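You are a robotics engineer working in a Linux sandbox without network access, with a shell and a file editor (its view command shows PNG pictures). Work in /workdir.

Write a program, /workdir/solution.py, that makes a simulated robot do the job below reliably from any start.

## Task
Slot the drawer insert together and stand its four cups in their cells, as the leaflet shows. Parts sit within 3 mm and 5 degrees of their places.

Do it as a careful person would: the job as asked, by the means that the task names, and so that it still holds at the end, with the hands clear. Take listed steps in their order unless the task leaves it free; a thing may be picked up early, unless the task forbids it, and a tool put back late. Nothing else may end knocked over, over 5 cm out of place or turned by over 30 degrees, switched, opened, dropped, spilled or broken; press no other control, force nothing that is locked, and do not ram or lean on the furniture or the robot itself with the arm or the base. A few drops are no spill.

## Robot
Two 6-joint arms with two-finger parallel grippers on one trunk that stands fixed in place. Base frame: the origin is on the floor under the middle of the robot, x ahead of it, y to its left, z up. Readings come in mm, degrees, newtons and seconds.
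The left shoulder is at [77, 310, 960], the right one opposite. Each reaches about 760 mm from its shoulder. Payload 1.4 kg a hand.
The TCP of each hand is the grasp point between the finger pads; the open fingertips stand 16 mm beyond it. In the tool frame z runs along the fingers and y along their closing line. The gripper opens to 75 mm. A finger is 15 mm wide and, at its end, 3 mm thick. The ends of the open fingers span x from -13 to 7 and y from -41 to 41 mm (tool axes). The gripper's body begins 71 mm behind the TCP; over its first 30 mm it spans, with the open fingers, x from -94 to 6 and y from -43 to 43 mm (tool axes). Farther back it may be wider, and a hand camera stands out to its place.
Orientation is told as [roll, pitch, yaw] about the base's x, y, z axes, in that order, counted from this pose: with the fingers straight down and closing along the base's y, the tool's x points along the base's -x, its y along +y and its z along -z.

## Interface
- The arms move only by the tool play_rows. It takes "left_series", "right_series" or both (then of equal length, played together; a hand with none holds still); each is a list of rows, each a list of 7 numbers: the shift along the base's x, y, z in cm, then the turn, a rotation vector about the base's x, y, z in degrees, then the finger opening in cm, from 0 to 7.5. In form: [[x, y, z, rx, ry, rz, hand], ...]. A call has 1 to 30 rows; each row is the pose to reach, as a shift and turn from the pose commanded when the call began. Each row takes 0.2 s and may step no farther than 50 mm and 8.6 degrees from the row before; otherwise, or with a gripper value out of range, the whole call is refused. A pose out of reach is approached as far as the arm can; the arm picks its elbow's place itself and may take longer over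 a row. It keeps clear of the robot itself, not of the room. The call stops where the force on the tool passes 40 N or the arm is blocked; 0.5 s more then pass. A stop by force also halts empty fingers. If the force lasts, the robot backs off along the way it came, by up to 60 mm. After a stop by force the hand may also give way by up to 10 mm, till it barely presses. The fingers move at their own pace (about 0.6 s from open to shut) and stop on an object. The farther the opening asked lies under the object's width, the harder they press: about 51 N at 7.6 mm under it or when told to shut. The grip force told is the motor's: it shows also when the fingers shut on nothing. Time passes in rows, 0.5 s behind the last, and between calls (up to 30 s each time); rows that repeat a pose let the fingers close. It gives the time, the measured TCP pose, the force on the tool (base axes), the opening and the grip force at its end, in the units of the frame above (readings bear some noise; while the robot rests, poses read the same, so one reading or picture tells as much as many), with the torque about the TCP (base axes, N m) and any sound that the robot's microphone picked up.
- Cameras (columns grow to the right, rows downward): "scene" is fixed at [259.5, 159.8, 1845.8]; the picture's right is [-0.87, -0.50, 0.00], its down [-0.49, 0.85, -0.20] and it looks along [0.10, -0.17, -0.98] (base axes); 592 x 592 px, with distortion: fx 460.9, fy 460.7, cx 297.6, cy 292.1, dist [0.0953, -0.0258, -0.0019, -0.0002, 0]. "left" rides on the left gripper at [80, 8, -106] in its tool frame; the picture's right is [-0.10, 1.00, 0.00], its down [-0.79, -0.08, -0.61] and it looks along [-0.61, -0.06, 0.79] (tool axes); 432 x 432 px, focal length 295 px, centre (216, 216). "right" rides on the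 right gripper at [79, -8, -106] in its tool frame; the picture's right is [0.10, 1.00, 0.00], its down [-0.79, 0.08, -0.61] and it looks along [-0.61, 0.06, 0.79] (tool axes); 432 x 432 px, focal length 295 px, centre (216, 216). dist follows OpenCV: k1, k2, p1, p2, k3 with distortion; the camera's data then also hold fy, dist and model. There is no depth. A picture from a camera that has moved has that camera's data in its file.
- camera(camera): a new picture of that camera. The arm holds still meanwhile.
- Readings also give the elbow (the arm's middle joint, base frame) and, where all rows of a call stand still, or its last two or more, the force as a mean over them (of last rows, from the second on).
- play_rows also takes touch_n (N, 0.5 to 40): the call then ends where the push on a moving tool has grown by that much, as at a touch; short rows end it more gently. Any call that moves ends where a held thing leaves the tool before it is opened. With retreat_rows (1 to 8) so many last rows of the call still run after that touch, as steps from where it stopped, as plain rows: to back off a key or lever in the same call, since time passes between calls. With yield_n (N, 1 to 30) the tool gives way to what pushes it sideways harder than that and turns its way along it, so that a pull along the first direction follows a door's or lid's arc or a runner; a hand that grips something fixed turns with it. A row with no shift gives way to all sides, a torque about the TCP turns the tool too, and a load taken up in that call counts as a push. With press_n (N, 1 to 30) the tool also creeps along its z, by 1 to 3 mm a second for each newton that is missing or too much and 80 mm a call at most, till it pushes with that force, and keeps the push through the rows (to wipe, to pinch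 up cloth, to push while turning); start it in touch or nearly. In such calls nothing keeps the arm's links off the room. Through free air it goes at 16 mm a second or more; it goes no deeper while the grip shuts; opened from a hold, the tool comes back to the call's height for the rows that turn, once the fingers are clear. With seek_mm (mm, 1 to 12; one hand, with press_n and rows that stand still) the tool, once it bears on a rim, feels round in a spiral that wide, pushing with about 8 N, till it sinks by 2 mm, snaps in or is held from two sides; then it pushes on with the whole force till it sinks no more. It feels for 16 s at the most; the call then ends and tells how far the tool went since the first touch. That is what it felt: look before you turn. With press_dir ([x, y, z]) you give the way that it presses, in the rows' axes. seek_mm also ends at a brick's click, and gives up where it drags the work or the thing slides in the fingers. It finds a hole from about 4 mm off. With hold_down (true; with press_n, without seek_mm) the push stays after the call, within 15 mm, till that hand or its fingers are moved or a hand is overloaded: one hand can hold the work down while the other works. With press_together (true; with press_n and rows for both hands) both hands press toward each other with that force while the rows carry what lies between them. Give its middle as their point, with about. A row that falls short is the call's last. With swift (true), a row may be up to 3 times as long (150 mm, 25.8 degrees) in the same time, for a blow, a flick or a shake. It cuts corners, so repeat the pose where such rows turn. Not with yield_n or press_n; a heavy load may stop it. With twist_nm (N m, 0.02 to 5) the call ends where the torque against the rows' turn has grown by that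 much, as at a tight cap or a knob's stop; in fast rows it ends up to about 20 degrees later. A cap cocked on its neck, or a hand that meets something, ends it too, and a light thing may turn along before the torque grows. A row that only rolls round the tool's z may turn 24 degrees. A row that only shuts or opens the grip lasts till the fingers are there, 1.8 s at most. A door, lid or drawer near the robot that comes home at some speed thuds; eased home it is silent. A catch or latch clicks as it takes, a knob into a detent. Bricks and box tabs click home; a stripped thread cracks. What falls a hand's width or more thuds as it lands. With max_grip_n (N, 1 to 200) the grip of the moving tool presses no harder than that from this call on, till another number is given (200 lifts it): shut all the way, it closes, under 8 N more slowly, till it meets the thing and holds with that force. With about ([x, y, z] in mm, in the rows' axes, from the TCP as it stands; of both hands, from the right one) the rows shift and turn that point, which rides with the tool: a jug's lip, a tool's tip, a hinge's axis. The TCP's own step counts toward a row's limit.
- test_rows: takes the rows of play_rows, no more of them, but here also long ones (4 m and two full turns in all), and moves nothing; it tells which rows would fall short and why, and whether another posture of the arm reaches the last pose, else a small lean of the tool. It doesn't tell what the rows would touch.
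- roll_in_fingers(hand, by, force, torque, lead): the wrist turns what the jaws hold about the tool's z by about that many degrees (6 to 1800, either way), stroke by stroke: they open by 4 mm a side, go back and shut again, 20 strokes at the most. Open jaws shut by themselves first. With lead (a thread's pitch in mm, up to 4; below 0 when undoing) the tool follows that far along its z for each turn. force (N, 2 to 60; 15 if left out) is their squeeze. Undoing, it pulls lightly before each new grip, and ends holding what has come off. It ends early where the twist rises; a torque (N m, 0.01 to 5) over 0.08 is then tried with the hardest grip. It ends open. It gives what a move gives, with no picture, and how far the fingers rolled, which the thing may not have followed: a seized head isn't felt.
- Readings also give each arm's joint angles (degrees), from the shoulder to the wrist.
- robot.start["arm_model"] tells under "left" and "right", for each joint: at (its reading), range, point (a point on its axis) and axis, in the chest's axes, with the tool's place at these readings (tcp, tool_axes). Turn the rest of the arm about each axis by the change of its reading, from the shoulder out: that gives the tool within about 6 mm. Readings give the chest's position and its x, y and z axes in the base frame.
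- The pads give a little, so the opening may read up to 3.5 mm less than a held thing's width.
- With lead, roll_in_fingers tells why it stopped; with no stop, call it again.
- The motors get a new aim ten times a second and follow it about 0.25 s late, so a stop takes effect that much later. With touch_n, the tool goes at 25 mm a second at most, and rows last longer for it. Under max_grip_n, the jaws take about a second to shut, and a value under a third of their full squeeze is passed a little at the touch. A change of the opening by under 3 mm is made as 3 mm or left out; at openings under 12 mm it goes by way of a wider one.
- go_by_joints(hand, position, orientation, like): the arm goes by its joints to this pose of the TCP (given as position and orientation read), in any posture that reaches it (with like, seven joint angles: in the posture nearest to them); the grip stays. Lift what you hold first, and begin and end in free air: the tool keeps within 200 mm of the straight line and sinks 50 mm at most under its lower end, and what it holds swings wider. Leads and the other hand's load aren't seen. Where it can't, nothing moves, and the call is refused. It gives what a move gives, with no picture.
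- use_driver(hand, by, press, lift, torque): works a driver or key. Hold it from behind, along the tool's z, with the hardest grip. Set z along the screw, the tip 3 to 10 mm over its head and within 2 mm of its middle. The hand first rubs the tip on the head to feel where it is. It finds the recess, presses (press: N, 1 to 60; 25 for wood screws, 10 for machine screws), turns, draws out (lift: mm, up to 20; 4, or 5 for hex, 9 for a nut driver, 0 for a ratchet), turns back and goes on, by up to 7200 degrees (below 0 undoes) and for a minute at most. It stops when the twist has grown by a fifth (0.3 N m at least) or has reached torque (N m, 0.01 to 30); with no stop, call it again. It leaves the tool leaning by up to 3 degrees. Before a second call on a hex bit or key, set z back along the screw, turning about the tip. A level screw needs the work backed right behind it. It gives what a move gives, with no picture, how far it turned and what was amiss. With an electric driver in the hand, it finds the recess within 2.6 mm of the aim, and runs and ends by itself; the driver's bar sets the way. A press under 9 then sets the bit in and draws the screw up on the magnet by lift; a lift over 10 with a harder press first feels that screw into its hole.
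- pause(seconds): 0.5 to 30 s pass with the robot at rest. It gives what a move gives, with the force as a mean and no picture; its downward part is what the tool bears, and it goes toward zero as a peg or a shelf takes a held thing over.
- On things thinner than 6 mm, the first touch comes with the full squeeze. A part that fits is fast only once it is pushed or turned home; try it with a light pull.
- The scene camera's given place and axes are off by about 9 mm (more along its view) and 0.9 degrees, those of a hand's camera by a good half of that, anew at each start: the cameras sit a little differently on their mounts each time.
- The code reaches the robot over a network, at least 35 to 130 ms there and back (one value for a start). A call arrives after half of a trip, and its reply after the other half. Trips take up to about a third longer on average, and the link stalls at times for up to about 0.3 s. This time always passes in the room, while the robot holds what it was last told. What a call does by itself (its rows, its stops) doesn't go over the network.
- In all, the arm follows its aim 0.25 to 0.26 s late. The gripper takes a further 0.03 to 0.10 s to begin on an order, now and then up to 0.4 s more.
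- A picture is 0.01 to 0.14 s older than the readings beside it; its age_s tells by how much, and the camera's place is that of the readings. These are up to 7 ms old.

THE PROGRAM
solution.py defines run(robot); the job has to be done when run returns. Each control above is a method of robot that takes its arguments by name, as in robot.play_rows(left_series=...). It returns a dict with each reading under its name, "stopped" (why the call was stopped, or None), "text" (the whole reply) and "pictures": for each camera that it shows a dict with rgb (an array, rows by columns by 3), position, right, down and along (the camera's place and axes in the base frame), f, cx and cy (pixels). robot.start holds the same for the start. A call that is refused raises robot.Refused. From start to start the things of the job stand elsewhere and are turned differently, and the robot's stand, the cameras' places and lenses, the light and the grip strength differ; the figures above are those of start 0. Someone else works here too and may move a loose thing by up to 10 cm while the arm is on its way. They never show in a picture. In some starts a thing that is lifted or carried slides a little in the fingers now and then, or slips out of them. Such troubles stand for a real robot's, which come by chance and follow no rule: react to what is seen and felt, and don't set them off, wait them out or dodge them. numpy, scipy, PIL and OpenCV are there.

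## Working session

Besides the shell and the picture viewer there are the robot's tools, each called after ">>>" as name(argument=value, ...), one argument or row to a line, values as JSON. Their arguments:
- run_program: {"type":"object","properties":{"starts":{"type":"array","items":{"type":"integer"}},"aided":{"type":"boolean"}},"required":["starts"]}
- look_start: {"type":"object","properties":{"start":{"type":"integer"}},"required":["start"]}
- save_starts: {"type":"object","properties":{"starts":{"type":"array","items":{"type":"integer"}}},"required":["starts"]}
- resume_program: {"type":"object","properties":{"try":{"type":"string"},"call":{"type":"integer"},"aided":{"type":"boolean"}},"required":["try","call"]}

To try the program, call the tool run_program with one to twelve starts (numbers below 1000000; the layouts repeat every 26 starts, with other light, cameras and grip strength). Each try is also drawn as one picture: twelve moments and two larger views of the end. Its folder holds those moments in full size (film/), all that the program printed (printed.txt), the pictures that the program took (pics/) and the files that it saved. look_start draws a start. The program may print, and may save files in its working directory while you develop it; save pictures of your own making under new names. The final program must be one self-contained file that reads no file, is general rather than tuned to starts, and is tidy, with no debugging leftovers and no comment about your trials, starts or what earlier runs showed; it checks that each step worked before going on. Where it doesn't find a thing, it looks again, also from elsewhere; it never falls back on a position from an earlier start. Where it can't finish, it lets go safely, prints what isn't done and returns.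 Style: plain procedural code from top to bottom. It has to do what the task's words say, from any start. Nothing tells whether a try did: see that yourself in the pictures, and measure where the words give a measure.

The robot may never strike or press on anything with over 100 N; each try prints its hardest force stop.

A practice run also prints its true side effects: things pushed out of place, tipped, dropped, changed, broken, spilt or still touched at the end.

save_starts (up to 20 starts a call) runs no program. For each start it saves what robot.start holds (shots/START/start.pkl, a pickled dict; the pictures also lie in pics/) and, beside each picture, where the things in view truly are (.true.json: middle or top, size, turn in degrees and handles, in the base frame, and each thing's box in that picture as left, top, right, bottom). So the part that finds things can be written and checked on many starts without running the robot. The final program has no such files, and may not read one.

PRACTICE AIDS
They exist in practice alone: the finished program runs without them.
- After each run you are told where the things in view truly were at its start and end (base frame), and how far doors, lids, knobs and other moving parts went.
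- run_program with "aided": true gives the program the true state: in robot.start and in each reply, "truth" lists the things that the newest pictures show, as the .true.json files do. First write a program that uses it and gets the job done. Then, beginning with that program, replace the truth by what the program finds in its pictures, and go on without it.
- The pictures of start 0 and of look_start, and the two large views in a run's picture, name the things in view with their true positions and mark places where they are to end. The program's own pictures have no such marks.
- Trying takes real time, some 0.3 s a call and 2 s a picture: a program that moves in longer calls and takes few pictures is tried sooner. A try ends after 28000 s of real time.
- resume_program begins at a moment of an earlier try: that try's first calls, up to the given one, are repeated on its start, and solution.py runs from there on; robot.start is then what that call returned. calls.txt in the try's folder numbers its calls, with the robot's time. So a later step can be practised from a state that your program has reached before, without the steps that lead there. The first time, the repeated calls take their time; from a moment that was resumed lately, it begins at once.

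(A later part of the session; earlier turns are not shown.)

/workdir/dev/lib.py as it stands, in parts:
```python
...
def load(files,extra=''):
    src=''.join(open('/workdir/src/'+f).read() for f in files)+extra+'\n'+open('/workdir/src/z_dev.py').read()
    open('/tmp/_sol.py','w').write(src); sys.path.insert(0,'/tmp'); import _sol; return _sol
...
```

```bash
cd /workdir && cat src/f_find.py; cat src/c_state.py
```

```text
# ---------------------------------------------------------------- spotting things in a picture

BRIGHTNESS, REDNESS, TEALNESS = (0.3, 0.5, 0.2), (1, -0.6, -0.2), (-1, 0.5, 0.5)


def tones_at(view, points):
    """Logarithms of the picture's colours at a grid of points; hidden ones get the usual tone."""
    points = carry(inv(where(view["camera"])), points)
    pixels = project(view["picture"], points).astype(np.float32)
    hidden = cv2.remap(view["mask"].astype(np.uint8), pixels, None, cv2.INTER_NEAREST, borderValue=1) > 0
    tones = np.log(cv2.remap(view["rgb"], pixels, None, cv2.INTER_LINEAR) + 15)
    hidden |= points[..., 2] < 20
    if not hidden.all():
        tones[hidden] = np.median(tones[~hidden], 0)
    return tones


def stencil(inner, outer, yaw, radius, cell):
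    """A filter that takes the mean over some rectangles, less the mean over the rest of some larger ones."""
    grid = np.arange(-radius, radius + 0.01, cell / 2)
    points = np.stack(np.meshgrid(grid, grid, [0.0], indexing="ij"), -1).reshape(-1, 3) @ turn([0, 0, yaw])
    core, rest = (inside(np.array([[*r, -1, 1] for r in group], float), points) for group in (inner, outer))
    rest &= ~core
    weights = (core / core.sum() - rest / rest.sum()).reshape(len(grid), -1)
    return 4 * cv2.GaussianBlur(weights, (3, 3), 0)[::2, ::2].astype(np.float32)


def scan(view, heights, region, channel, patterns, yaws, number, apart):
    """The best places for patterns that all show at these heights over the table: score, x, y and yaw."""
    reach = max(np.hypot(max(map(abs, r[:2])), max(map(abs, r[2:]))) for _, outer in patterns for r in outer)
    cell = 1 if reach < 100 else 2
    radius = int(reach / cell + 1) * cell
    xs, ys = (np.arange(low - radius, high + radius, cell) for low, high in (region[:2], region[2:]))
    planes = [np.stack(np.meshgrid(xs, ys, [TABLE_Z + z], indexing="ij"), -1)[:, :, 0] for z in heights]
    plan = np.mean([tones_at(view, plane) @ channel for plane in planes], 0).astype(np.float32)
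    scores = np.array([np.min([cv2.matchTemplate(plan, stencil(*pattern, yaw, radius, cell), cv2.TM_CCORR)
                               for pattern in patterns], 0) for yaw in yaws])
    best, found = scores.max(0), []
    for _ in range(number):
        i, j = np.unravel_index(best.argmax(), best.shape)
        found.append((best[i, j], region[0] + cell * i, region[2] + cell * j, yaws[scores[:, i, j].argmax()]))
        cv2.circle(best, (int(j), int(i)), int(apart / cell), -9, -1)
    return found


def square(x, y):
    return [(-x, x, -y, y)]


def set_on_table(name, x, y, yaw, spread, turn_spread):
    put(name, None, pose([x, y, TABLE_Z], [0, 0, yaw]), [spread, spread, 0.1, 0.03, 0.03, turn_spread])


def try_places(view, name, places, spread, turn_spread, count):
    """Fit a thing at each of some places. Keep the best fit, or else count the thing as lost."""
    best = None
    for place in places:
        set_on_table(name, *place[-3:], spread, turn_spread)
        fit = match(view, [name])
        if fit and fit["count"] >= count and fit["share"] >= 0.55 and (best is None or fit["score"] > best[1]["score"]):
            best = place, fit
    if best:
        set_on_table(name, *best[0][-3:], spread, turn_spread)
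        accept(best[1])
    things[name]["known"] = best is not None


def spot_frame(view):
    pattern = square(FRAME_X, FRAME_Y), square(FRAME_X + 16, FRAME_Y + 16)
    found = scan(view, (0, FRAME_H), (340, 680, -280, 280), REDNESS, [pattern], np.arange(-30, 31, 3), 2, 30)
    try_places(view, "frame", found, 15, 3.5, 50)


def spot_rack(view):
    y = where("frame")[1, 3]
    tops = [(-size_of(name)[0], size_of(name)[0], RACK[name] - 3, RACK[name] + 3) for name in with_load("rack")[1:]]
    found = scan(view, [50], (400, 660, y + 140, y + 400), BRIGHTNESS, [(tops, square(150, 85))], np.arange(-10, 11, 2), 3, 22)
    try_places(view, "rack", found, 9, 3, 35)


def spot_holder(view):
    y = where("frame")[1, 3]
    blocks = [(x - 12, x + 12, -14, 14) for x in (-90, 90)], [(x - 22, x + 22, -20, 20) for x in (-90, 90)]
    found = scan(view, [12], (400, 660, y - 300, y - 100), BRIGHTNESS, [blocks], np.arange(-12, 13, 3), 3, 15)
    try_places(view, "holder", found, 8, 3, 25)


def spot_cups(view):
    """Look for the cups whose places are not known, by the four bright sides of their rims."""
    y = where("frame")[1, 3]
    bands = [((22.8, 26.4), (17, 29)), ((-26.4, -22.8), (-29, -17))]
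    sides = [([(*rim, -18, 18)], [(*band, -18, 18)]) for rim, band in bands]
    sides += [([(-18, 18, *rim)], [(-18, 18, *band)]) for rim, band in bands]
    for score, u, v, yaw in scan(view, [CUP_H], (330, 860, y - 520, y + 60), BRIGHTNESS, sides, np.arange(0, 90, 6), 8, 45):
        mouth = carry(pose([u, v, TABLE_Z], [0, 0, yaw]), corners([-12, 12, -12, 12, CUP_H - 8, CUP_H]))
        colour = "teal" if np.median(tones_at(view, mouth[None]) @ TEALNESS) > 0.2 else "white"
        missing = [name for name in CUPS if name.startswith(colour) and not known(name)]
        taken = [name for name in CUPS if known(name) and norm(where(name)[:2, 3] - [u, v]) < 45]
        if score > 0.11 and missing and not taken:
            note("   rim", colour, "%.2f %.0f %.0f" % (score, u, v))  #DEV
            try_places(view, missing[0], [(u, v, yaw)], 6, 5, 14)


def search(names, spot, hand, sights):
    """Look from one place after the other, at last with the scene camera, till the things are known.

    A sight is x, y, yaw, slant and distance.
    """
    for sight in [*sights, None]:
        if all(known(name) for name in names):
            return
        if sight:
            go_to_view(hand, [*sight[:2], TABLE_Z + 45], *sight[2:])
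        else:
            park()
        view = snap(hand if sight else "scene")
        observe(view, ["frame"])
        spot(view)
    if not all(known(name) for name in names):
        raise Mishap("cannot find the " + " and the ".join(name for name in names if not known(name)))


def park():
    for hand in sorted(HANDS, key=lambda hand: where(hand)[0, 3]):
        travel(hand, rest_pose(hand))


def find_frame(hand):
    s = SIDE[hand]
    search(["frame"], spot_frame, hand, [(490, 110 * s, -15 * s, 36, 480), (490, 0, -40 * s, 40, 480), (490, -60 * s, -30 * s, 45, 560)])


def find_rack():
    y = where("frame")[1, 3] + 240
    search(["rack"], spot_rack, "left", [(510, y, -10, 35, 340), (510, y, -30, 30, 460), (510, y + 50, 15, 35, 460)])


def find_holder():
    y = where("frame")[1, 3] - 165
    search(["holder"], spot_holder, "right", [(510, y, 5, 35, 340), (510, y, 40, 35, 300), (510, y - 30, 0, 30, 460)])


def find_cups():
    y = where("frame")[1, 3] - 280
    search(CUPS, spot_cups, "right", [(450, y, 0, 24, 420), (670, y, 0, 40, 400), (690, y + 90, 25, 35, 330), (690, y - 90, -10, 35, 330),
                                      (430, y + 100, 25, 25, 330), (430, y - 100, -15, 25, 330), (560, y, 45, 35, 360)])


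def find_front():
    """Tell by the grooves for the short dividers whether the frame's FRONT is the near or the far side."""
    votes = 0
    for hand, yaw in (("left", -40), ("right", 40), ("left", -70), ("right", 70)):
        go_to_view(hand, carry(where("frame"), [-20, 0, 40]), yaw, 42, 380)
        view = snap(hand)
        if observe(view, ["frame"]):
            for facing in (1, -1):
                things["frame"]["shape"] = frame_shape(facing)
                fit = match(view, ["frame"])
                votes += facing * fit["score"] if fit else 0
        note("   votes", votes)  #DEV
        now["facing"] = 1 if votes >= 0 else -1
        things["frame"]["shape"] = frame_shape(now["facing"])
        if abs(votes) > 8:
            return
    things["frame"]["known"] = False
    raise Mishap("cannot tell the frame's front")


# ---------------------------------------------------------------- the filter

now = {}      # the robot, its last readings, and the filter's mean "x" and covariance "P"
things = {}   # name -> parent, pose in the parent's frame, place in the filter, shape
arms = {}     # hand -> joint readings, commanded pose, opening, friction bands, place in the filter

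PLAY = np.array([0.25, 0.1, 0.1, 0.15, 0.2, 0.2])   # slack between each motor and its link


def add_unknowns(mean, sigma):
    n, k = len(now["x"]), len(mean)
    now["x"] = np.r_[now["x"], mean]
    now["P"] = np.pad(now["P"], (0, k))
    now["P"][n:, n:] = np.diag(np.square(sigma))
    return np.arange(n, n + k)


def declare(name, shape=None):
    things[name] = {"slot": add_unknowns(np.zeros(6), np.zeros(6)), "shape": shape, "parent": None,
                    "pose": np.eye(4), "known": False}


def put(name, parent, T, sigma):
    """Place a thing anew, at pose T in its parent's frame and with that uncertainty."""
    things[name].update(parent=parent, pose=T, known=True)
    slot = things[name]["slot"]
    now["x"][slot] = now["P"][slot] = now["P"][:, slot] = 0
    loosen(name, sigma)


def known(name):
    return name is None or things[name]["known"] and known(things[name]["parent"])


def with_load(name):
    """A thing, and the parts that stand in it."""
    return [name] + [part for part, thing in things.items() if thing["parent"] == name and thing["known"]]


def size_of(name):
    """Half length, half width and height."""
    return things[name]["shape"]["size"]


def loosen(name, sigma):
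    slot = things[name]["slot"]
    now["P"][slot, slot] += np.square(sigma)


def allow_slide(name, shift, angle, guess=0):
    """A held part may have shifted between the pads and swung about them, by about the guessed angle."""
    thing = things[name]
    pads = (inv(where(name)) @ where(thing["parent"]))[:3, 3]
    swing = np.r_[np.radians(np.cross(pads, [0, 1, 0])), 0, 1, 0]
    now["x"][thing["slot"]] += guess * swing
    now["P"][np.ix_(thing["slot"], thing["slot"])] += np.outer(swing, swing) * angle ** 2
    loosen(name, [shift, 0.05, shift, 0.1, 0, 0.1])


def true_joints(hand, q, x):
    offset, slack, give = x[arms[hand]["slot"]].reshape(3, 6)
    return q + offset + slack + give * wrist_load(hand, q)


def true_tool(hand, q, x):
    mount, tool = (x[things[name]["slot"]] for name in (hand + " mount", hand))
    centre = pose(shoulder_axis(hand))
    return (centre @ pose(mount[:3], mount[3:]) @ inv(centre) @ chain(hand, true_joints(hand, q, x))[2]
            @ pose(tool[:3], tool[3:]))


def where(name, x=None):
    """The true pose of a thing, as far as it is known."""
    x = now["x"] if x is None else x
    if name is None:
        return np.eye(4)
    if name in HANDS:
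        return true_tool(name, arms[name]["q"], x)
    thing = things[name]
    d = x[thing["slot"]]
    return where(thing["parent"], x) @ thing["pose"] @ pose(d[:3], d[3:])


def unknowns_of(name):
    if name is None:
        return []
    if name in HANDS:
        return [*things[name]["slot"], *things[name + " mount"]["slot"], *arms[name]["slot"]]
    return [*things[name]["slot"], *unknowns_of(things[name]["parent"])]


def sensitivity(name, seen_from):
    """How a thing's pose, as seen from another one, changes with each unknown."""
    x = now["x"]
    H = np.zeros((6, len(x)))
    back = inv(where(name)) @ where(seen_from)
    for i in set(unknowns_of(name)) ^ set(unknowns_of(seen_from)):
        y = x.copy()
        y[i] += 0.01
        D = back @ inv(where(seen_from, y)) @ where(name, y)
        H[:, i] = np.r_[D[:3, 3], np.degrees([D[2, 1], D[0, 2], D[1, 0]])] / 0.01
    return H


def joints_for(hand, T):
    """The joint readings at which the tool truly is at T, and the arm's stretch there."""
    aim = T
    for _ in range(4):
        q, stretch = solve_joints(hand, aim)
        aim = chain(hand, q)[2] @ inv(true_tool(hand, q, now["x"])) @ T
    return q, stretch


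def read_pose(reply, hand):
    R = Rotation.from_euler("xyz", reply[hand + "_orientation"], degrees=True).as_matrix()
    return pose(reply[hand + "_position"], R @ np.diag([-1.0, 1, -1]))


def read_joints(reply, hand):
    """Joint angles, made finer with the help of the position reading."""
    told = np.delete(reply[hand + "_joint angles"], 2)
    s = SIDE[hand]
    q = told * [-s, 1, 1, 1, s, -s] - [0, 0, 0, 0, 90 * s, 0]
    J = point_jacobian(hand, q)[:3]
    miss = reply[hand + "_position"] - chain(hand, q)[2][:3, 3]
    return q + J.T @ np.linalg.solve(J @ J.T + 9 * np.eye(3), miss)


def take_readings(reply):
    """Follow the arms; the more one has moved, the less sure its true pose is."""
    now["reply"] = {**now["reply"], **reply}
    for hand in HANDS:
        arm = arms[hand]
        q = read_joints(now["reply"], hand)
        step = q - arm["q"]
        arm.update(q=q, gap=now["reply"][hand + "_finger_gap"])
        slack = arm["slot"][6:12]
        kept = np.exp(-np.maximum(np.abs(step) - 0.04, 0) / (2 * PLAY))
        now["x"][slack] = kept * now["x"][slack] - (1 - kept) * np.sign(step) * PLAY * [0.8, 0, 0, 0, 0.5, 0.3]
        now["P"][slack] *= kept[:, None]
        now["P"][:, slack] *= kept
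        now["P"][slack, slack] += (1 - kept ** 2) * (0.8 * PLAY) ** 2
        tool = things[hand]["slot"]
        kept = np.exp(-norm(step) / 60)
        now["x"][tool] *= kept
        now["P"][tool] *= kept
        now["P"][:, tool] *= kept
        loosen(hand, np.sqrt(1 - kept ** 2) * np.array([1.2, 1.2, 1.2, 0.35, 0.35, 0.35]))


def camera_pose(picture):
    u, _, v = np.linalg.svd(np.array([picture["right"], picture["down"], picture["along"]]).T)
    return pose(picture["position"], u @ v)


def begin(robot):
    start = robot.start
    things.clear()
    arms.clear()
    now.update(robot=robot, reply=dict(start), x=np.zeros(0), P=np.zeros((0, 0)), random=np.random.default_rng(0),
               done={})
    for hand in HANDS:
        slot = add_unknowns([0] * 12 + [0, 0, 0, 1, 1, 1], [1.2, 1.2, 1.5, 2.2, 1.8, 2.2, *PLAY, 0, 0, 0, 0.8, 1, 1.5])
        arms[hand] = {"slot": slot, "q": read_joints(start, hand), "command": read_pose(start, hand),
                      "gap": start[hand + "_finger_gap"], "opening": 75.0, "band": FRICTION.copy(), "holds": None,
                      "lost": None, "adrift": False}
        for name in (hand + " mount", hand, hand + " camera"):
            declare(name)
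        declare(hand + " fingers", fingers_shape())
        put(hand + " mount", None, np.eye(4), [4, 4, 4, 0.5, 0.5, 0.5])
        put(hand, None, np.eye(4), [1.2, 1.2, 1.2, 0.35, 0.35, 0.35])
        put(hand + " camera", hand, inv(read_pose(start, hand)) @ camera_pose(start["pictures"][hand]),
            [3.5, 3.5, 7, 0.45, 0.5, 0.45])
        put(hand + " fingers", hand, np.eye(4), np.zeros(6))
    declare("scene camera")
    put("scene camera", None, camera_pose(start["pictures"]["scene"]), [6, 6, 13, 0.7, 0.7, 0.7])
    declare("table", make_shape([TABLE_EDGE, 1100, -1500, 700, -30, 0], TABLE_TOP))
    put("table", None, pose([0, 0, TABLE_Z]), np.zeros(6))
    declare("frame", frame_shape(1))
    declare("rack", rack_shape())
    declare("holder", holder_shape())
    for name in (*RACK, "bar", *CUPS):
        declare(name, part_shape(name))
    for name, y in RACK.items():
        put(name, "rack", pose([0, y, 0]), [2, 0.5, 0.1, 1, 0.05, 0.2])
    put("bar", "holder", np.eye(4), [2, 0.5, 0.1, 1, 0.05, 0.2])
```

```bash
cd /workdir && cp -r src /tmp/src_015b && cat dev/ed.py && sed -n 1,60p src/b_shapes.py && ls runs 2>/dev/null | tail -3; ls; grep -h "SEAT.*cup\|SEAT teal\|SEAT white" */015*/*/log.txt 2>/dev/null | head -3
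```

```text
def sub(p,*pairs):
    p='/workdir/src/'+p; s=open(p).read()
    for a,b in pairs:
        assert a in s,(p,a); s=s.replace(a,b)
    open(p,'w').write(s)
def cut(p,a,b,new):
    p='/workdir/src/'+p; s=open(p).read(); i=s.index(a); j=s.index(b,i) if b else len(s); open(p,'w').write(s[:i]+new+s[j:])
# ---------------------------------------------------------------- shapes

TABLE_Z, TABLE_EDGE = 740.0, 320.0
FRAME_X, FRAME_Y, FRAME_H, WALL, SHELL, FLOOR = 150, 130, 56, 12, 7, 6   # half sizes, then thicknesses
LONG_GROOVES, SHORT_GROOVES, BAR_X = (-60.5, 0, 60.5), (78, 15), -69.5
CUP_RIM, CUP_FOOT, CUP_H = 25.9, 24.4, 66   # half widths and height
RIM_ROUND, FOOT_ROUND, CUP_ROUND = 1.35, 2, 4.8
BIRCH, CHERRY, WALNUT, TABLE_TOP = (240, 205, 145), (225, 145, 95), (130, 95, 80), (125, 98, 84)
CUP_COLOURS = {"white": (235, 230, 222), "teal": (50, 135, 135)}
RACK = {"long 1": -68, "short 1": -34, "long 2": 0, "short 2": 34, "long 3": 68}   # places across the rack
CUPS = ("teal cup 1", "teal cup 2", "white cup 1", "white cup 2")


def inside(boxes, points):
    p = points[:, None]
    return ((p > boxes[:, 0::2]) & (p < boxes[:, 1::2])).all(2).any(1)


def cut_up(a, b, step):
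    """Middles and half spans of the pieces of a straight edge."""
    a, b = np.asarray(a, float), np.asarray(b, float)
    n = max(1, round(norm(b - a) / step))
    return [(a + (b - a) * (k + 0.5) / n, (b - a) * 0.4 / n) for k in range(n)]


def box_edges(boxes, step):
    """Pieces of all true edges of a union of boxes."""
    pieces = []
    for axis in range(3):
        order = [axis, (axis + 1) % 3, (axis + 2) % 3]
        back = np.argsort(order)
        cuts = np.unique(boxes[:, 2 * axis:2 * axis + 2])
        middles = (cuts[1:] + cuts[:-1]) / 2
        for u, v in sorted({(b[2 * order[1] + i], b[2 * order[2] + j]) for b in boxes for i in (0, 1) for j in (0, 1)}):
            filled = np.array([inside(boxes, np.c_[middles, middles * 0 + u + du, middles * 0 + v + dv][:, back])
                               for du in (-0.05, 0.05) for dv in (-0.05, 0.05)]).T
            ends = [0, *(np.flatnonzero((filled[1:] != filled[:-1]).any(1)) + 1), len(middles)]
            for i, j in zip(ends, ends[1:]):
                if filled[i].sum() % 2:
                    pieces += cut_up(np.array([cuts[i], u, v])[back], np.array([cuts[j], u, v])[back], step)
    return pieces


def make_shape(boxes, colour, pieces=(), dark=(), bulges=None, ranges=None):
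    """Boxes hide what lies behind them; pieces of edges are looked for; dark boxes lie in shade.

    A rounded edge is given by its axis and its bulge, which leads from there to the middle of its surface.
    A piece with range -1 shows only from close by; one with range 1 only from afar, and as a bright line.
    """
    pieces = np.array(pieces, float).reshape(-1, 2, 3)
    boxes = np.array(boxes, float).reshape(-1, 6)
    return {"boxes": boxes, "size": boxes[:, 1::2].max(0, initial=0), "colour": np.log(colour),
            "middles": pieces[:, 0], "spans": pieces[:, 1], "dark": np.array(dark, float).reshape(-1, 6),
            "bulges": np.zeros((len(pieces), 3)) if bulges is None else np.array(bulges, float),
            "ranges": np.zeros(len(pieces)) if ranges is None else np.array(ranges)}


def spaced(half, slots, width):
    """The stretches of -half .. half that the slots leave standing."""
    ends = [-half, *[s + k * width / 2 for s in sorted(slots) for k in (-1, 1)], half]
015_start125
015_start127
015_start128
dev
mont.py
pics
runs
shots
solution.py
src
start0
summ.py
```

```bash
cd /workdir && cat dev/sm.py; cat dev/tr.py; cat dev/lg.py; cat dev/meet.py
```

```text
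"""sm.py run: short summary of each try of a run"""
import sys,glob,re
for d in sorted(glob.glob(f'/workdir/runs/{int(sys.argv[1]):03d}_start*')):
    try: L=open(d+'/log.txt').read().split('\n')
    except OSError: print(d,'no log'); continue
    seats=[l for l in L if 'SEAT' in l]; out=[]; stops={}
    for l in L:
        n=re.match(r'\[(\d+)',l); n=n[1] if n else ''
        if 'STOPPED' in l:
            k=re.sub(r'[\d.]+','',l.split('STOPPED')[1]); k=('meet' if 'meet' in k else 'posture' if 'posture' in k else k[:70]); stops.setdefault(k,[]).append(n)
        elif re.search('MISHAP|NOT IN|DROPPED|AGAIN|Error'+('|MISSED' if len(sys.argv)>2 else ''),l): out.append(n+' '+re.sub(r'\s+',' ',l.split('] ',1)[-1]).strip().replace('MISHAP ','')[:90])
    p=open(d+'/printed.txt').read().strip()
    print('##',d.split('_')[-1],'seated',len(seats),L[-2],'|','OK' if p.startswith('All') else p[:150],'|','; '.join(out[:10]),'|',{k:(len(v),v[0]) for k,v in stops.items()} or '')
"""tr.py run: true cup offsets (aided runs) at the TRUTH moments"""
import sys,glob,re,pickle,numpy as np
np.set_printoptions(precision=1,suppress=True,linewidth=200)
CELLS=np.array([(109.5,90.75),(109.5,-30.25),(46.5,30.25),(46.5,-90.75)])
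def things(rep):
    t=rep.get('truth'); return t['things'] if isinstance(t,dict) else t
def frame_of(T):
    """frame pose from the frame and the boards"""
    f=[t for t in T if t['name']=='insert frame']
    if not f: return None
    f=f[0]; c=np.array(f['centre'][:2]); a=np.radians(f['yaw']+90)
    A=[[1/.29,0,0],[0,1/.29,0],[0,0,1/np.radians(.29)]]; b=[0,0,0]
    R=np.array([[np.cos(a),-np.sin(a)],[np.sin(a),np.cos(a)]])
    for t in T:
        if t['name'] in('short divider','long divider') and abs(t['centre'][2]-771)<2:
            p=R.T@(t['centre'][:2]-c); dy=(t['yaw']-f['yaw']+45)%90-45
            A.append([0,0,1/np.radians(.35)]); b.append(np.radians(dy)/np.radians(.35))
            if t['name'][0]=='s':
                n=min((78,15),key=lambda v:abs(v-p[0])); A+= [[1/.4,0,0],[0,1/.6,n/.6]]; b+=[(p[0]-n)/.4,p[1]/.6]
            else:
                n=min((-60.5,0,60.5),key=lambda v:abs(v-p[1])); A+=[[1/.6,0,-n/.6],[0,1/.4,0]]; b+=[p[0]/.6,(p[1]-n)/.4]
    d=np.linalg.lstsq(np.array(A),np.array(b),rcond=None)[0]; c=c+R@d[:2]; a+=d[2]
    return c,np.array([[np.cos(a),-np.sin(a)],[np.sin(a),np.cos(a)]])
def offsets(T):
    F=frame_of(T); out={}
    if F is None: return out
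    for t in T:
        if 'cup' in t['name'] and 'insert' in t['name']:
            p=F[1].T@(t['centre'][:2]-F[0]); k=np.linalg.norm(CELLS-p,axis=1).argmin()
            if np.linalg.norm(CELLS[k]-p)<15: out[k]=np.r_[p-CELLS[k],t['centre'][2]-779,t['tilt']]
    return out
if __name__=='__main__':
  for d in sorted(glob.glob(f'/workdir/runs/{int(sys.argv[1]):03d}_start*')):
    s,calls=pickle.load(open(d+'/calls.pkl','rb')); L=open(d+'/log.txt').read().split('\n')
    rows={}; have=set(); cur=None; last=''
    for l in L:
        if 'centre' in l: last=re.sub(r'\s+',' ',l.split('centre')[1])
        if ' tilt ' in l: tl=re.sub(r'\s+',' ',l.split('tilt')[1])
        if 'SEAT' in l and 'cup' in l and cur is not None: rows[cur]['seat']=np.array([float(v) for v in re.search(r'cup \d \[(.*?)\]',l)[1].split()])[:2]
        m=re.match(r'\[(\d+) .*TRUTH (held|open|risen|before push|end)',l)
        if m:
            o=offsets(things(calls[int(m[1])-1][2]))
            if m[2]=='held': cur=None; c0=last
            if m[2] in('held','open','risen'):
                new=[k for k in o if k not in have]
                if new: cur=new[0]; rows.setdefault(cur,{})[m[2]]=o[cur]; rows[cur]['vis']=c0; rows[cur]['tl']=tl
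                if m[2]=='risen': have|=set(o)
            else:
                for k in o: rows.setdefault(k,{})[m[2]]=o[k]
    print('##',d.split('_')[-1])
    for k,r in sorted(rows.items()):
        print(k,'vis',r.get('vis'),'held',r.get('held'),'open',r.get('open',np.zeros(0))[:2],'risen',r.get('risen',np.zeros(0))[:2],'seat',r.get('seat'),'pre',r.get('before push',np.zeros(0))[:2],'end',r.get('end',np.zeros(0))[:2])
"""lg.py run_start from to [f]: log lines between two call numbers (f: with the fits)"""
import sys,re; sys.path.insert(0,'/workdir/dev')
import replay
a,b=int(sys.argv[2]),int(sys.argv[3])
for l in open(replay.folder(sys.argv[1])+'/log.txt'):
    m=re.match(r'\[(\d+) \d+s\]\s*(.*)',l)
    if m and a<=int(m[1])<=b and (len(sys.argv)>4 or not m[2].startswith(('fit','in hand','rim'))): print(m[1],re.sub(r'\s+',' ',m[2])[:150])
import sys,glob,pickle; sys.path.insert(0,'/workdir/dev')
import replay,numpy as np
S=replay.module('/workdir/solution.py'); out=[]
for d in sorted(glob.glob('/workdir/runs/01[0-9]_start*')):
    try: s,calls=pickle.load(open(d+'/calls.pkl','rb'))
    except OSError: continue
    for i,(n,kw,r) in enumerate(calls,1):
        if n=='play_rows':
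            out.append((d[-12:],i,'meet the other' in r['text'],[h for h in S.HANDS if h+'_series' in kw][0],S.read_joints(r,'left'),S.read_joints(r,'right'),r['left_finger_gap'],r['right_finger_gap']))
pickle.dump(out,open('/tmp/meet.pkl','wb')); print(len(out),sum(o[2] for o in out))
```

```bash
cd /workdir && sed -n 60,145p src/b_shapes.py; python3 - <<'E'
import pickle,glob
for d in ['runs/015_start121']:
    s,calls=pickle.load(open(d+'/calls.pkl','rb'))
    for i,(n,kw,r) in enumerate(calls,1):
        if 'other arm' in r.get('text',''):
            print(i,r['stopped'],[l for l in r['text'].split('\n') if 'other arm' in l]); break
E
grep -h "SEAT" runs/015*/log.txt | grep cup | sed 's/.*SEAT//' | awk '{print}' | head -50 | cut -c1-60 | paste - - 
```

```text
    ends = [-half, *[s + k * width / 2 for s in sorted(slots) for k in (-1, 1)], half]
    return list(zip(ends[::2], ends[1::2]))


def frame_shape(facing):
    """The frame with its FRONT towards the robot (facing 1) or away from it (-1)."""
    boxes, dark = [[-FRAME_X, FRAME_X, -FRAME_Y, FRAME_Y, 0, FLOOR]], []
    short_grooves = [facing * x for x in SHORT_GROOVES]
    for s in (1, -1):
        end, end_shell = (sorted([s * FRAME_X, s * (FRAME_X - t)]) for t in (WALL, SHELL))
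        side, side_shell = (sorted([s * FRAME_Y, s * (FRAME_Y - t)]) for t in (WALL, SHELL))
        boxes += [[*end_shell, -FRAME_Y, FRAME_Y, 0, FRAME_H], [-FRAME_X, FRAME_X, *side_shell, 0, FRAME_H]]
        boxes += [[*end, *part, 0, FRAME_H] for part in spaced(FRAME_Y, LONG_GROOVES, 6.6)]
        boxes += [[*part, *side, 0, FRAME_H] for part in spaced(FRAME_X, short_grooves, 6.6)]
        dark += [[end[0] + 0.1, end[1] - 0.1, y - 3.4, y + 3.4, 0, FRAME_H - 0.1] for y in LONG_GROOVES]
        dark += [[x - 3.4, x + 3.4, side[0] + 0.1, side[1] - 0.1, 0, FRAME_H - 0.1] for x in short_grooves]
    pieces = [(p, d) for p, d in box_edges(np.array(boxes, float), 14) if p[2] > 1 and norm(d) > 3.2]
    return make_shape(boxes, CHERRY, pieces, dark)


def board_shape(half, height, colour, top_slots, top_depth, bottom_slots, bottom_depth):
    """A slotted board along x, standing on z = 0."""
    boxes = [[-half, half, -3, 3, bottom_depth, height - top_depth]]
    boxes += [[*part, -3, 3, bottom_depth, height] for part in spaced(half, top_slots, 7)]
    boxes += [[*part, -3, 3, 0, height - top_depth] for part in spaced(half, bottom_slots, 7)]
    return make_shape(boxes, colour, box_edges(np.array(boxes, float), 11))


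def holder_shape():
    boxes = [[x - 12, x + 12, *y, 0, 12] for x in (-90, 90) for y in spaced(14, [0], 7)]
    return make_shape(boxes, BIRCH, box_edges(np.array(boxes, float), 11))


def rack_shape():
    return make_shape([[x - 12, x + 12, *y, 0, 12] for x in (-90, 90) for y in spaced(82, RACK.values(), 7)], BIRCH)


def cup_shape(colour):
    """A square, slightly tapered cup, all of whose edges are rounded. A teal one's rim glints."""
    flat, foot, wall, mouth = CUP_RIM - CUP_ROUND, CUP_FOOT - CUP_ROUND, CUP_FOOT - 0.3, CUP_RIM - 2 * RIM_ROUND
    span, top = CUP_FOOT - 0.6 * CUP_ROUND, CUP_H - RIM_ROUND
    boxes = [[-span, span, -span, span, 0, 2]]
    for s in (1, -1):
        body, lip = sorted([s * wall, s * (wall - 1)]), sorted([s * CUP_RIM, s * mouth])
        boxes += [[*body, -span, span, FOOT_ROUND, top - 5], [-span, span, *body, FOOT_ROUND, top - 5],
                  [*lip, -flat, flat, top - 5, top - 0.1], [-flat, flat, *lip, top - 5, top - 0.1]]
    rim, glint = (cut_up(*([CUP_RIM - RIM_ROUND, y, z] for y in (-flat, flat)), 7) for z in (top, CUP_H - 0.4))
    base = cut_up(*([CUP_FOOT - FOOT_ROUND, y, FOOT_ROUND] for y in (-foot, foot)), 8)
    corner = cut_up([foot, foot, 0], [flat, flat, CUP_H], 8)[1:-1]
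    glints = int(colour == "teal")
    edges = [(rim, [1, 0, 1], RIM_ROUND, -glints), (rim, [-1, 0, 1], RIM_ROUND, -glints),
             (glint * glints, [0, 0, 1], 0, 1), (base, [1, 0, -1], FOOT_ROUND, 0), (corner, [1, 1, 0], CUP_ROUND, 0)]
    pieces, bulges, ranges = [], [], []
    for R in (turn([0, 0, yaw]) for yaw in (0, 90, 180, 270)):
        for line, way, radius, shows in edges:
            pieces += [(R @ middle, R @ half) for middle, half in line]
            bulges += [R @ way * radius / norm(way)] * len(line)
            ranges += [shows] * len(line)
    return make_shape(boxes, CUP_COLOURS[colour], pieces, [[-mouth - 0.1, mouth + 0.1] * 2 + [0, top]], bulges, ranges)


def part_shape(name):
    kind = name.split()[0]
    if kind == "short":
        return board_shape(122, 50, BIRCH, LONG_GROOVES, 25, [], 0)
    if kind == "long":
        return board_shape(142, 50, BIRCH, [BAR_X], 11, SHORT_GROOVES, 25)
    if kind == "bar":
        return board_shape(117, 34, WALNUT, [], 0, LONG_GROOVES, 11)
    return cup_shape(kind)


# Outlines of an open finger in the tool's axes, and rough solids of a finger and the gripper.
FINGER_LINES = [[(6.3, 39.1, 17.3), (9.7, 42.6, -17.4), (13.4, 53.9, -54.3)], [(4.7, 37.5, 18.6), (12, 37.5, -55.2)],
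                [(-11.4, 37.5, 9.6), (-44, 37.5, -38.9)]]
FINGER = np.array([[5, 0, 17], [6, 2, 17], [-7, 0, 17], [-7, 2, 17], [13.5, 16.5, -55], [13, 0, -64], [14, 19, -66],
                   [-60, 0, -62], [-60, 19, -62]], float)
GRIPPER_BODY = corners([-94, 10, -48, 48, -110, -66])


def fingers_shape():
    pieces = [piece for line in FINGER_LINES for s in (1, -1) for a, b in zip(line, line[1:])
              for piece in cut_up(np.multiply(a, [1, s, 1]), np.multiply(b, [1, s, 1]), 5)]
    return make_shape([], (60, 60, 60), pieces)


154 None ['right hand out of reach, approached as far as the arm can: row 15 (row 15: the arm would meet the other arm; short by 4.0 mm and 1.0 degrees)']
 white cup 1 [ 1.07 -1.34  0.15] [0.09 0.04 0.09] True	 teal cup 1 [-1.13 -0.01 -0.06] [-0.05 -0.    0.06] True
 white cup 2 [ 0.51 -1.53  0.17] [-0.01 -0.02 -0.01] True	 teal cup 2 [ 0.36 -1.15  0.17] [-0.01 -0.02 -0.2 ] True
 white cup 2 [-0.35 -0.76  0.15] [-0.14 -0.01  0.22] True	 white cup 1 [-0.49 -1.03  0.19] [-0.06 -0.01  0.12] True
 teal cup 1 [2.04 0.89 0.04] [-0.09  0.06 -0.2 ] True	 teal cup 2 [ 1.2  -0.68  0.13] [-0.01 -0.   -0.14] True
 teal cup 1 [0.38 1.32 0.1 ] [-0.09 -0.01 -0.11] True	 white cup 1 [-0.58 -1.65  0.18] [-0.03 -0.04 -0.1 ] True
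 teal cup 2 [-0.74 -1.25  0.07] [ 0.08 -0.01 -0.21] True	 white cup 2 [-0.37 -1.61  0.16] [-0.   -0.02 -0.01] True
 white cup 1 [ 0.64 -0.86  0.1 ] [ 0.03 -0.04  0.1 ] True	 teal cup 1 [-0.05 -0.03  0.04] [-0.05 -0.    0.2 ] True
 teal cup 2 [-0.41 -1.61  0.16] [ 0.04  0.03 -0.18] True	 white cup 2 [ 0.31 -1.09  0.13] [ 0.03 -0.03 -0.17] True
 teal cup 1 [2.35 1.2  0.1 ] [-0.06  0.03  0.03] True	 white cup 1 [ 0.65 -1.44  0.22] [-0.03  0.03 -0.05] True
 teal cup 2 [ 1.23 -0.7   0.2 ] [-0.04  0.03 -0.25] True	 white cup 2 [ 0.44 -0.52  0.08] [ 0.09  0.   -0.16] True
 white cup 1 [ 0.   -1.23  0.17] [ 0.01 -0.   -0.12] True	 teal cup 1 [ 0.28 -0.68  0.06] [ 0.01 -0.   -0.22] True
 teal cup 2 [ 0.52  0.25 -0.01] [ 0.01 -0.01 -0.21] True	 white cup 2 [-0.54 -1.32  0.1 ] [-0.02  0.   -0.02] True
 teal cup 2 [ 1.97 -0.51 -0.09] [0.12 0.01 0.02] True	 white cup 1 [-2.01 -1.52  0.15] [-0.04 -0.02  0.14] True
 white cup 2 [ 1.24 -2.15  0.26] [ 0.02  0.02 -0.18] True	 teal cup 1 [-1.39 -1.17  0.02] [ 0.09 -0.01  0.1 ] True
 white cup 1 [ 0.09 -1.27  0.13] [ 0.01 -0.02  0.01] True	 white cup 2 [-0.11 -1.08  0.07] [ 0.08 -0.04 -0.09] True
 teal cup 2 [-0.92 -2.14  0.17] [ 0.11 -0.02 -0.16] True	 teal cup 1 [ 0.83 -1.13  0.16] [ 0.03 -0.01 -0.35] True
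 teal cup 1 [-0.78 -0.36 -0.06] [ 0.12 -0.02 -0.05] True	 white cup 1 [ 0.45 -1.02  0.15] [-0.04  0.03 -0.01] True
 teal cup 2 [ 0.66 -0.37 -0.04] [0.09 0.02 0.16] True	 white cup 2 [1.67 0.88 0.06] [-0.15  0.02 -0.26] True
 teal cup 1 [1.01 1.08 0.18] [-0.03  0.03  0.02] True	 teal cup 2 [ 2.08 -1.03  0.2 ] [-0.12  0.05 -0.18] True
 white cup 1 [ 1.25 -0.69  0.14] [-0.1   0.02 -0.12] True	 white cup 2 [ 0.79 -1.2   0.17] [ 0.03 -0.01 -0.11] True
 teal cup 1 [2.22 0.56 0.07] [ 0.04  0.06 -0.27] True	 white cup 2 [-0.09  1.73  0.25] [ 0.05 -0.02  0.17] True
 white cup 1 [-0.45  1.08  0.12] [ 0.04 -0.   -0.11] True	 teal cup 2 [-0.57 -0.31  0.01] [ 0.03  0.02 -0.08] True
```

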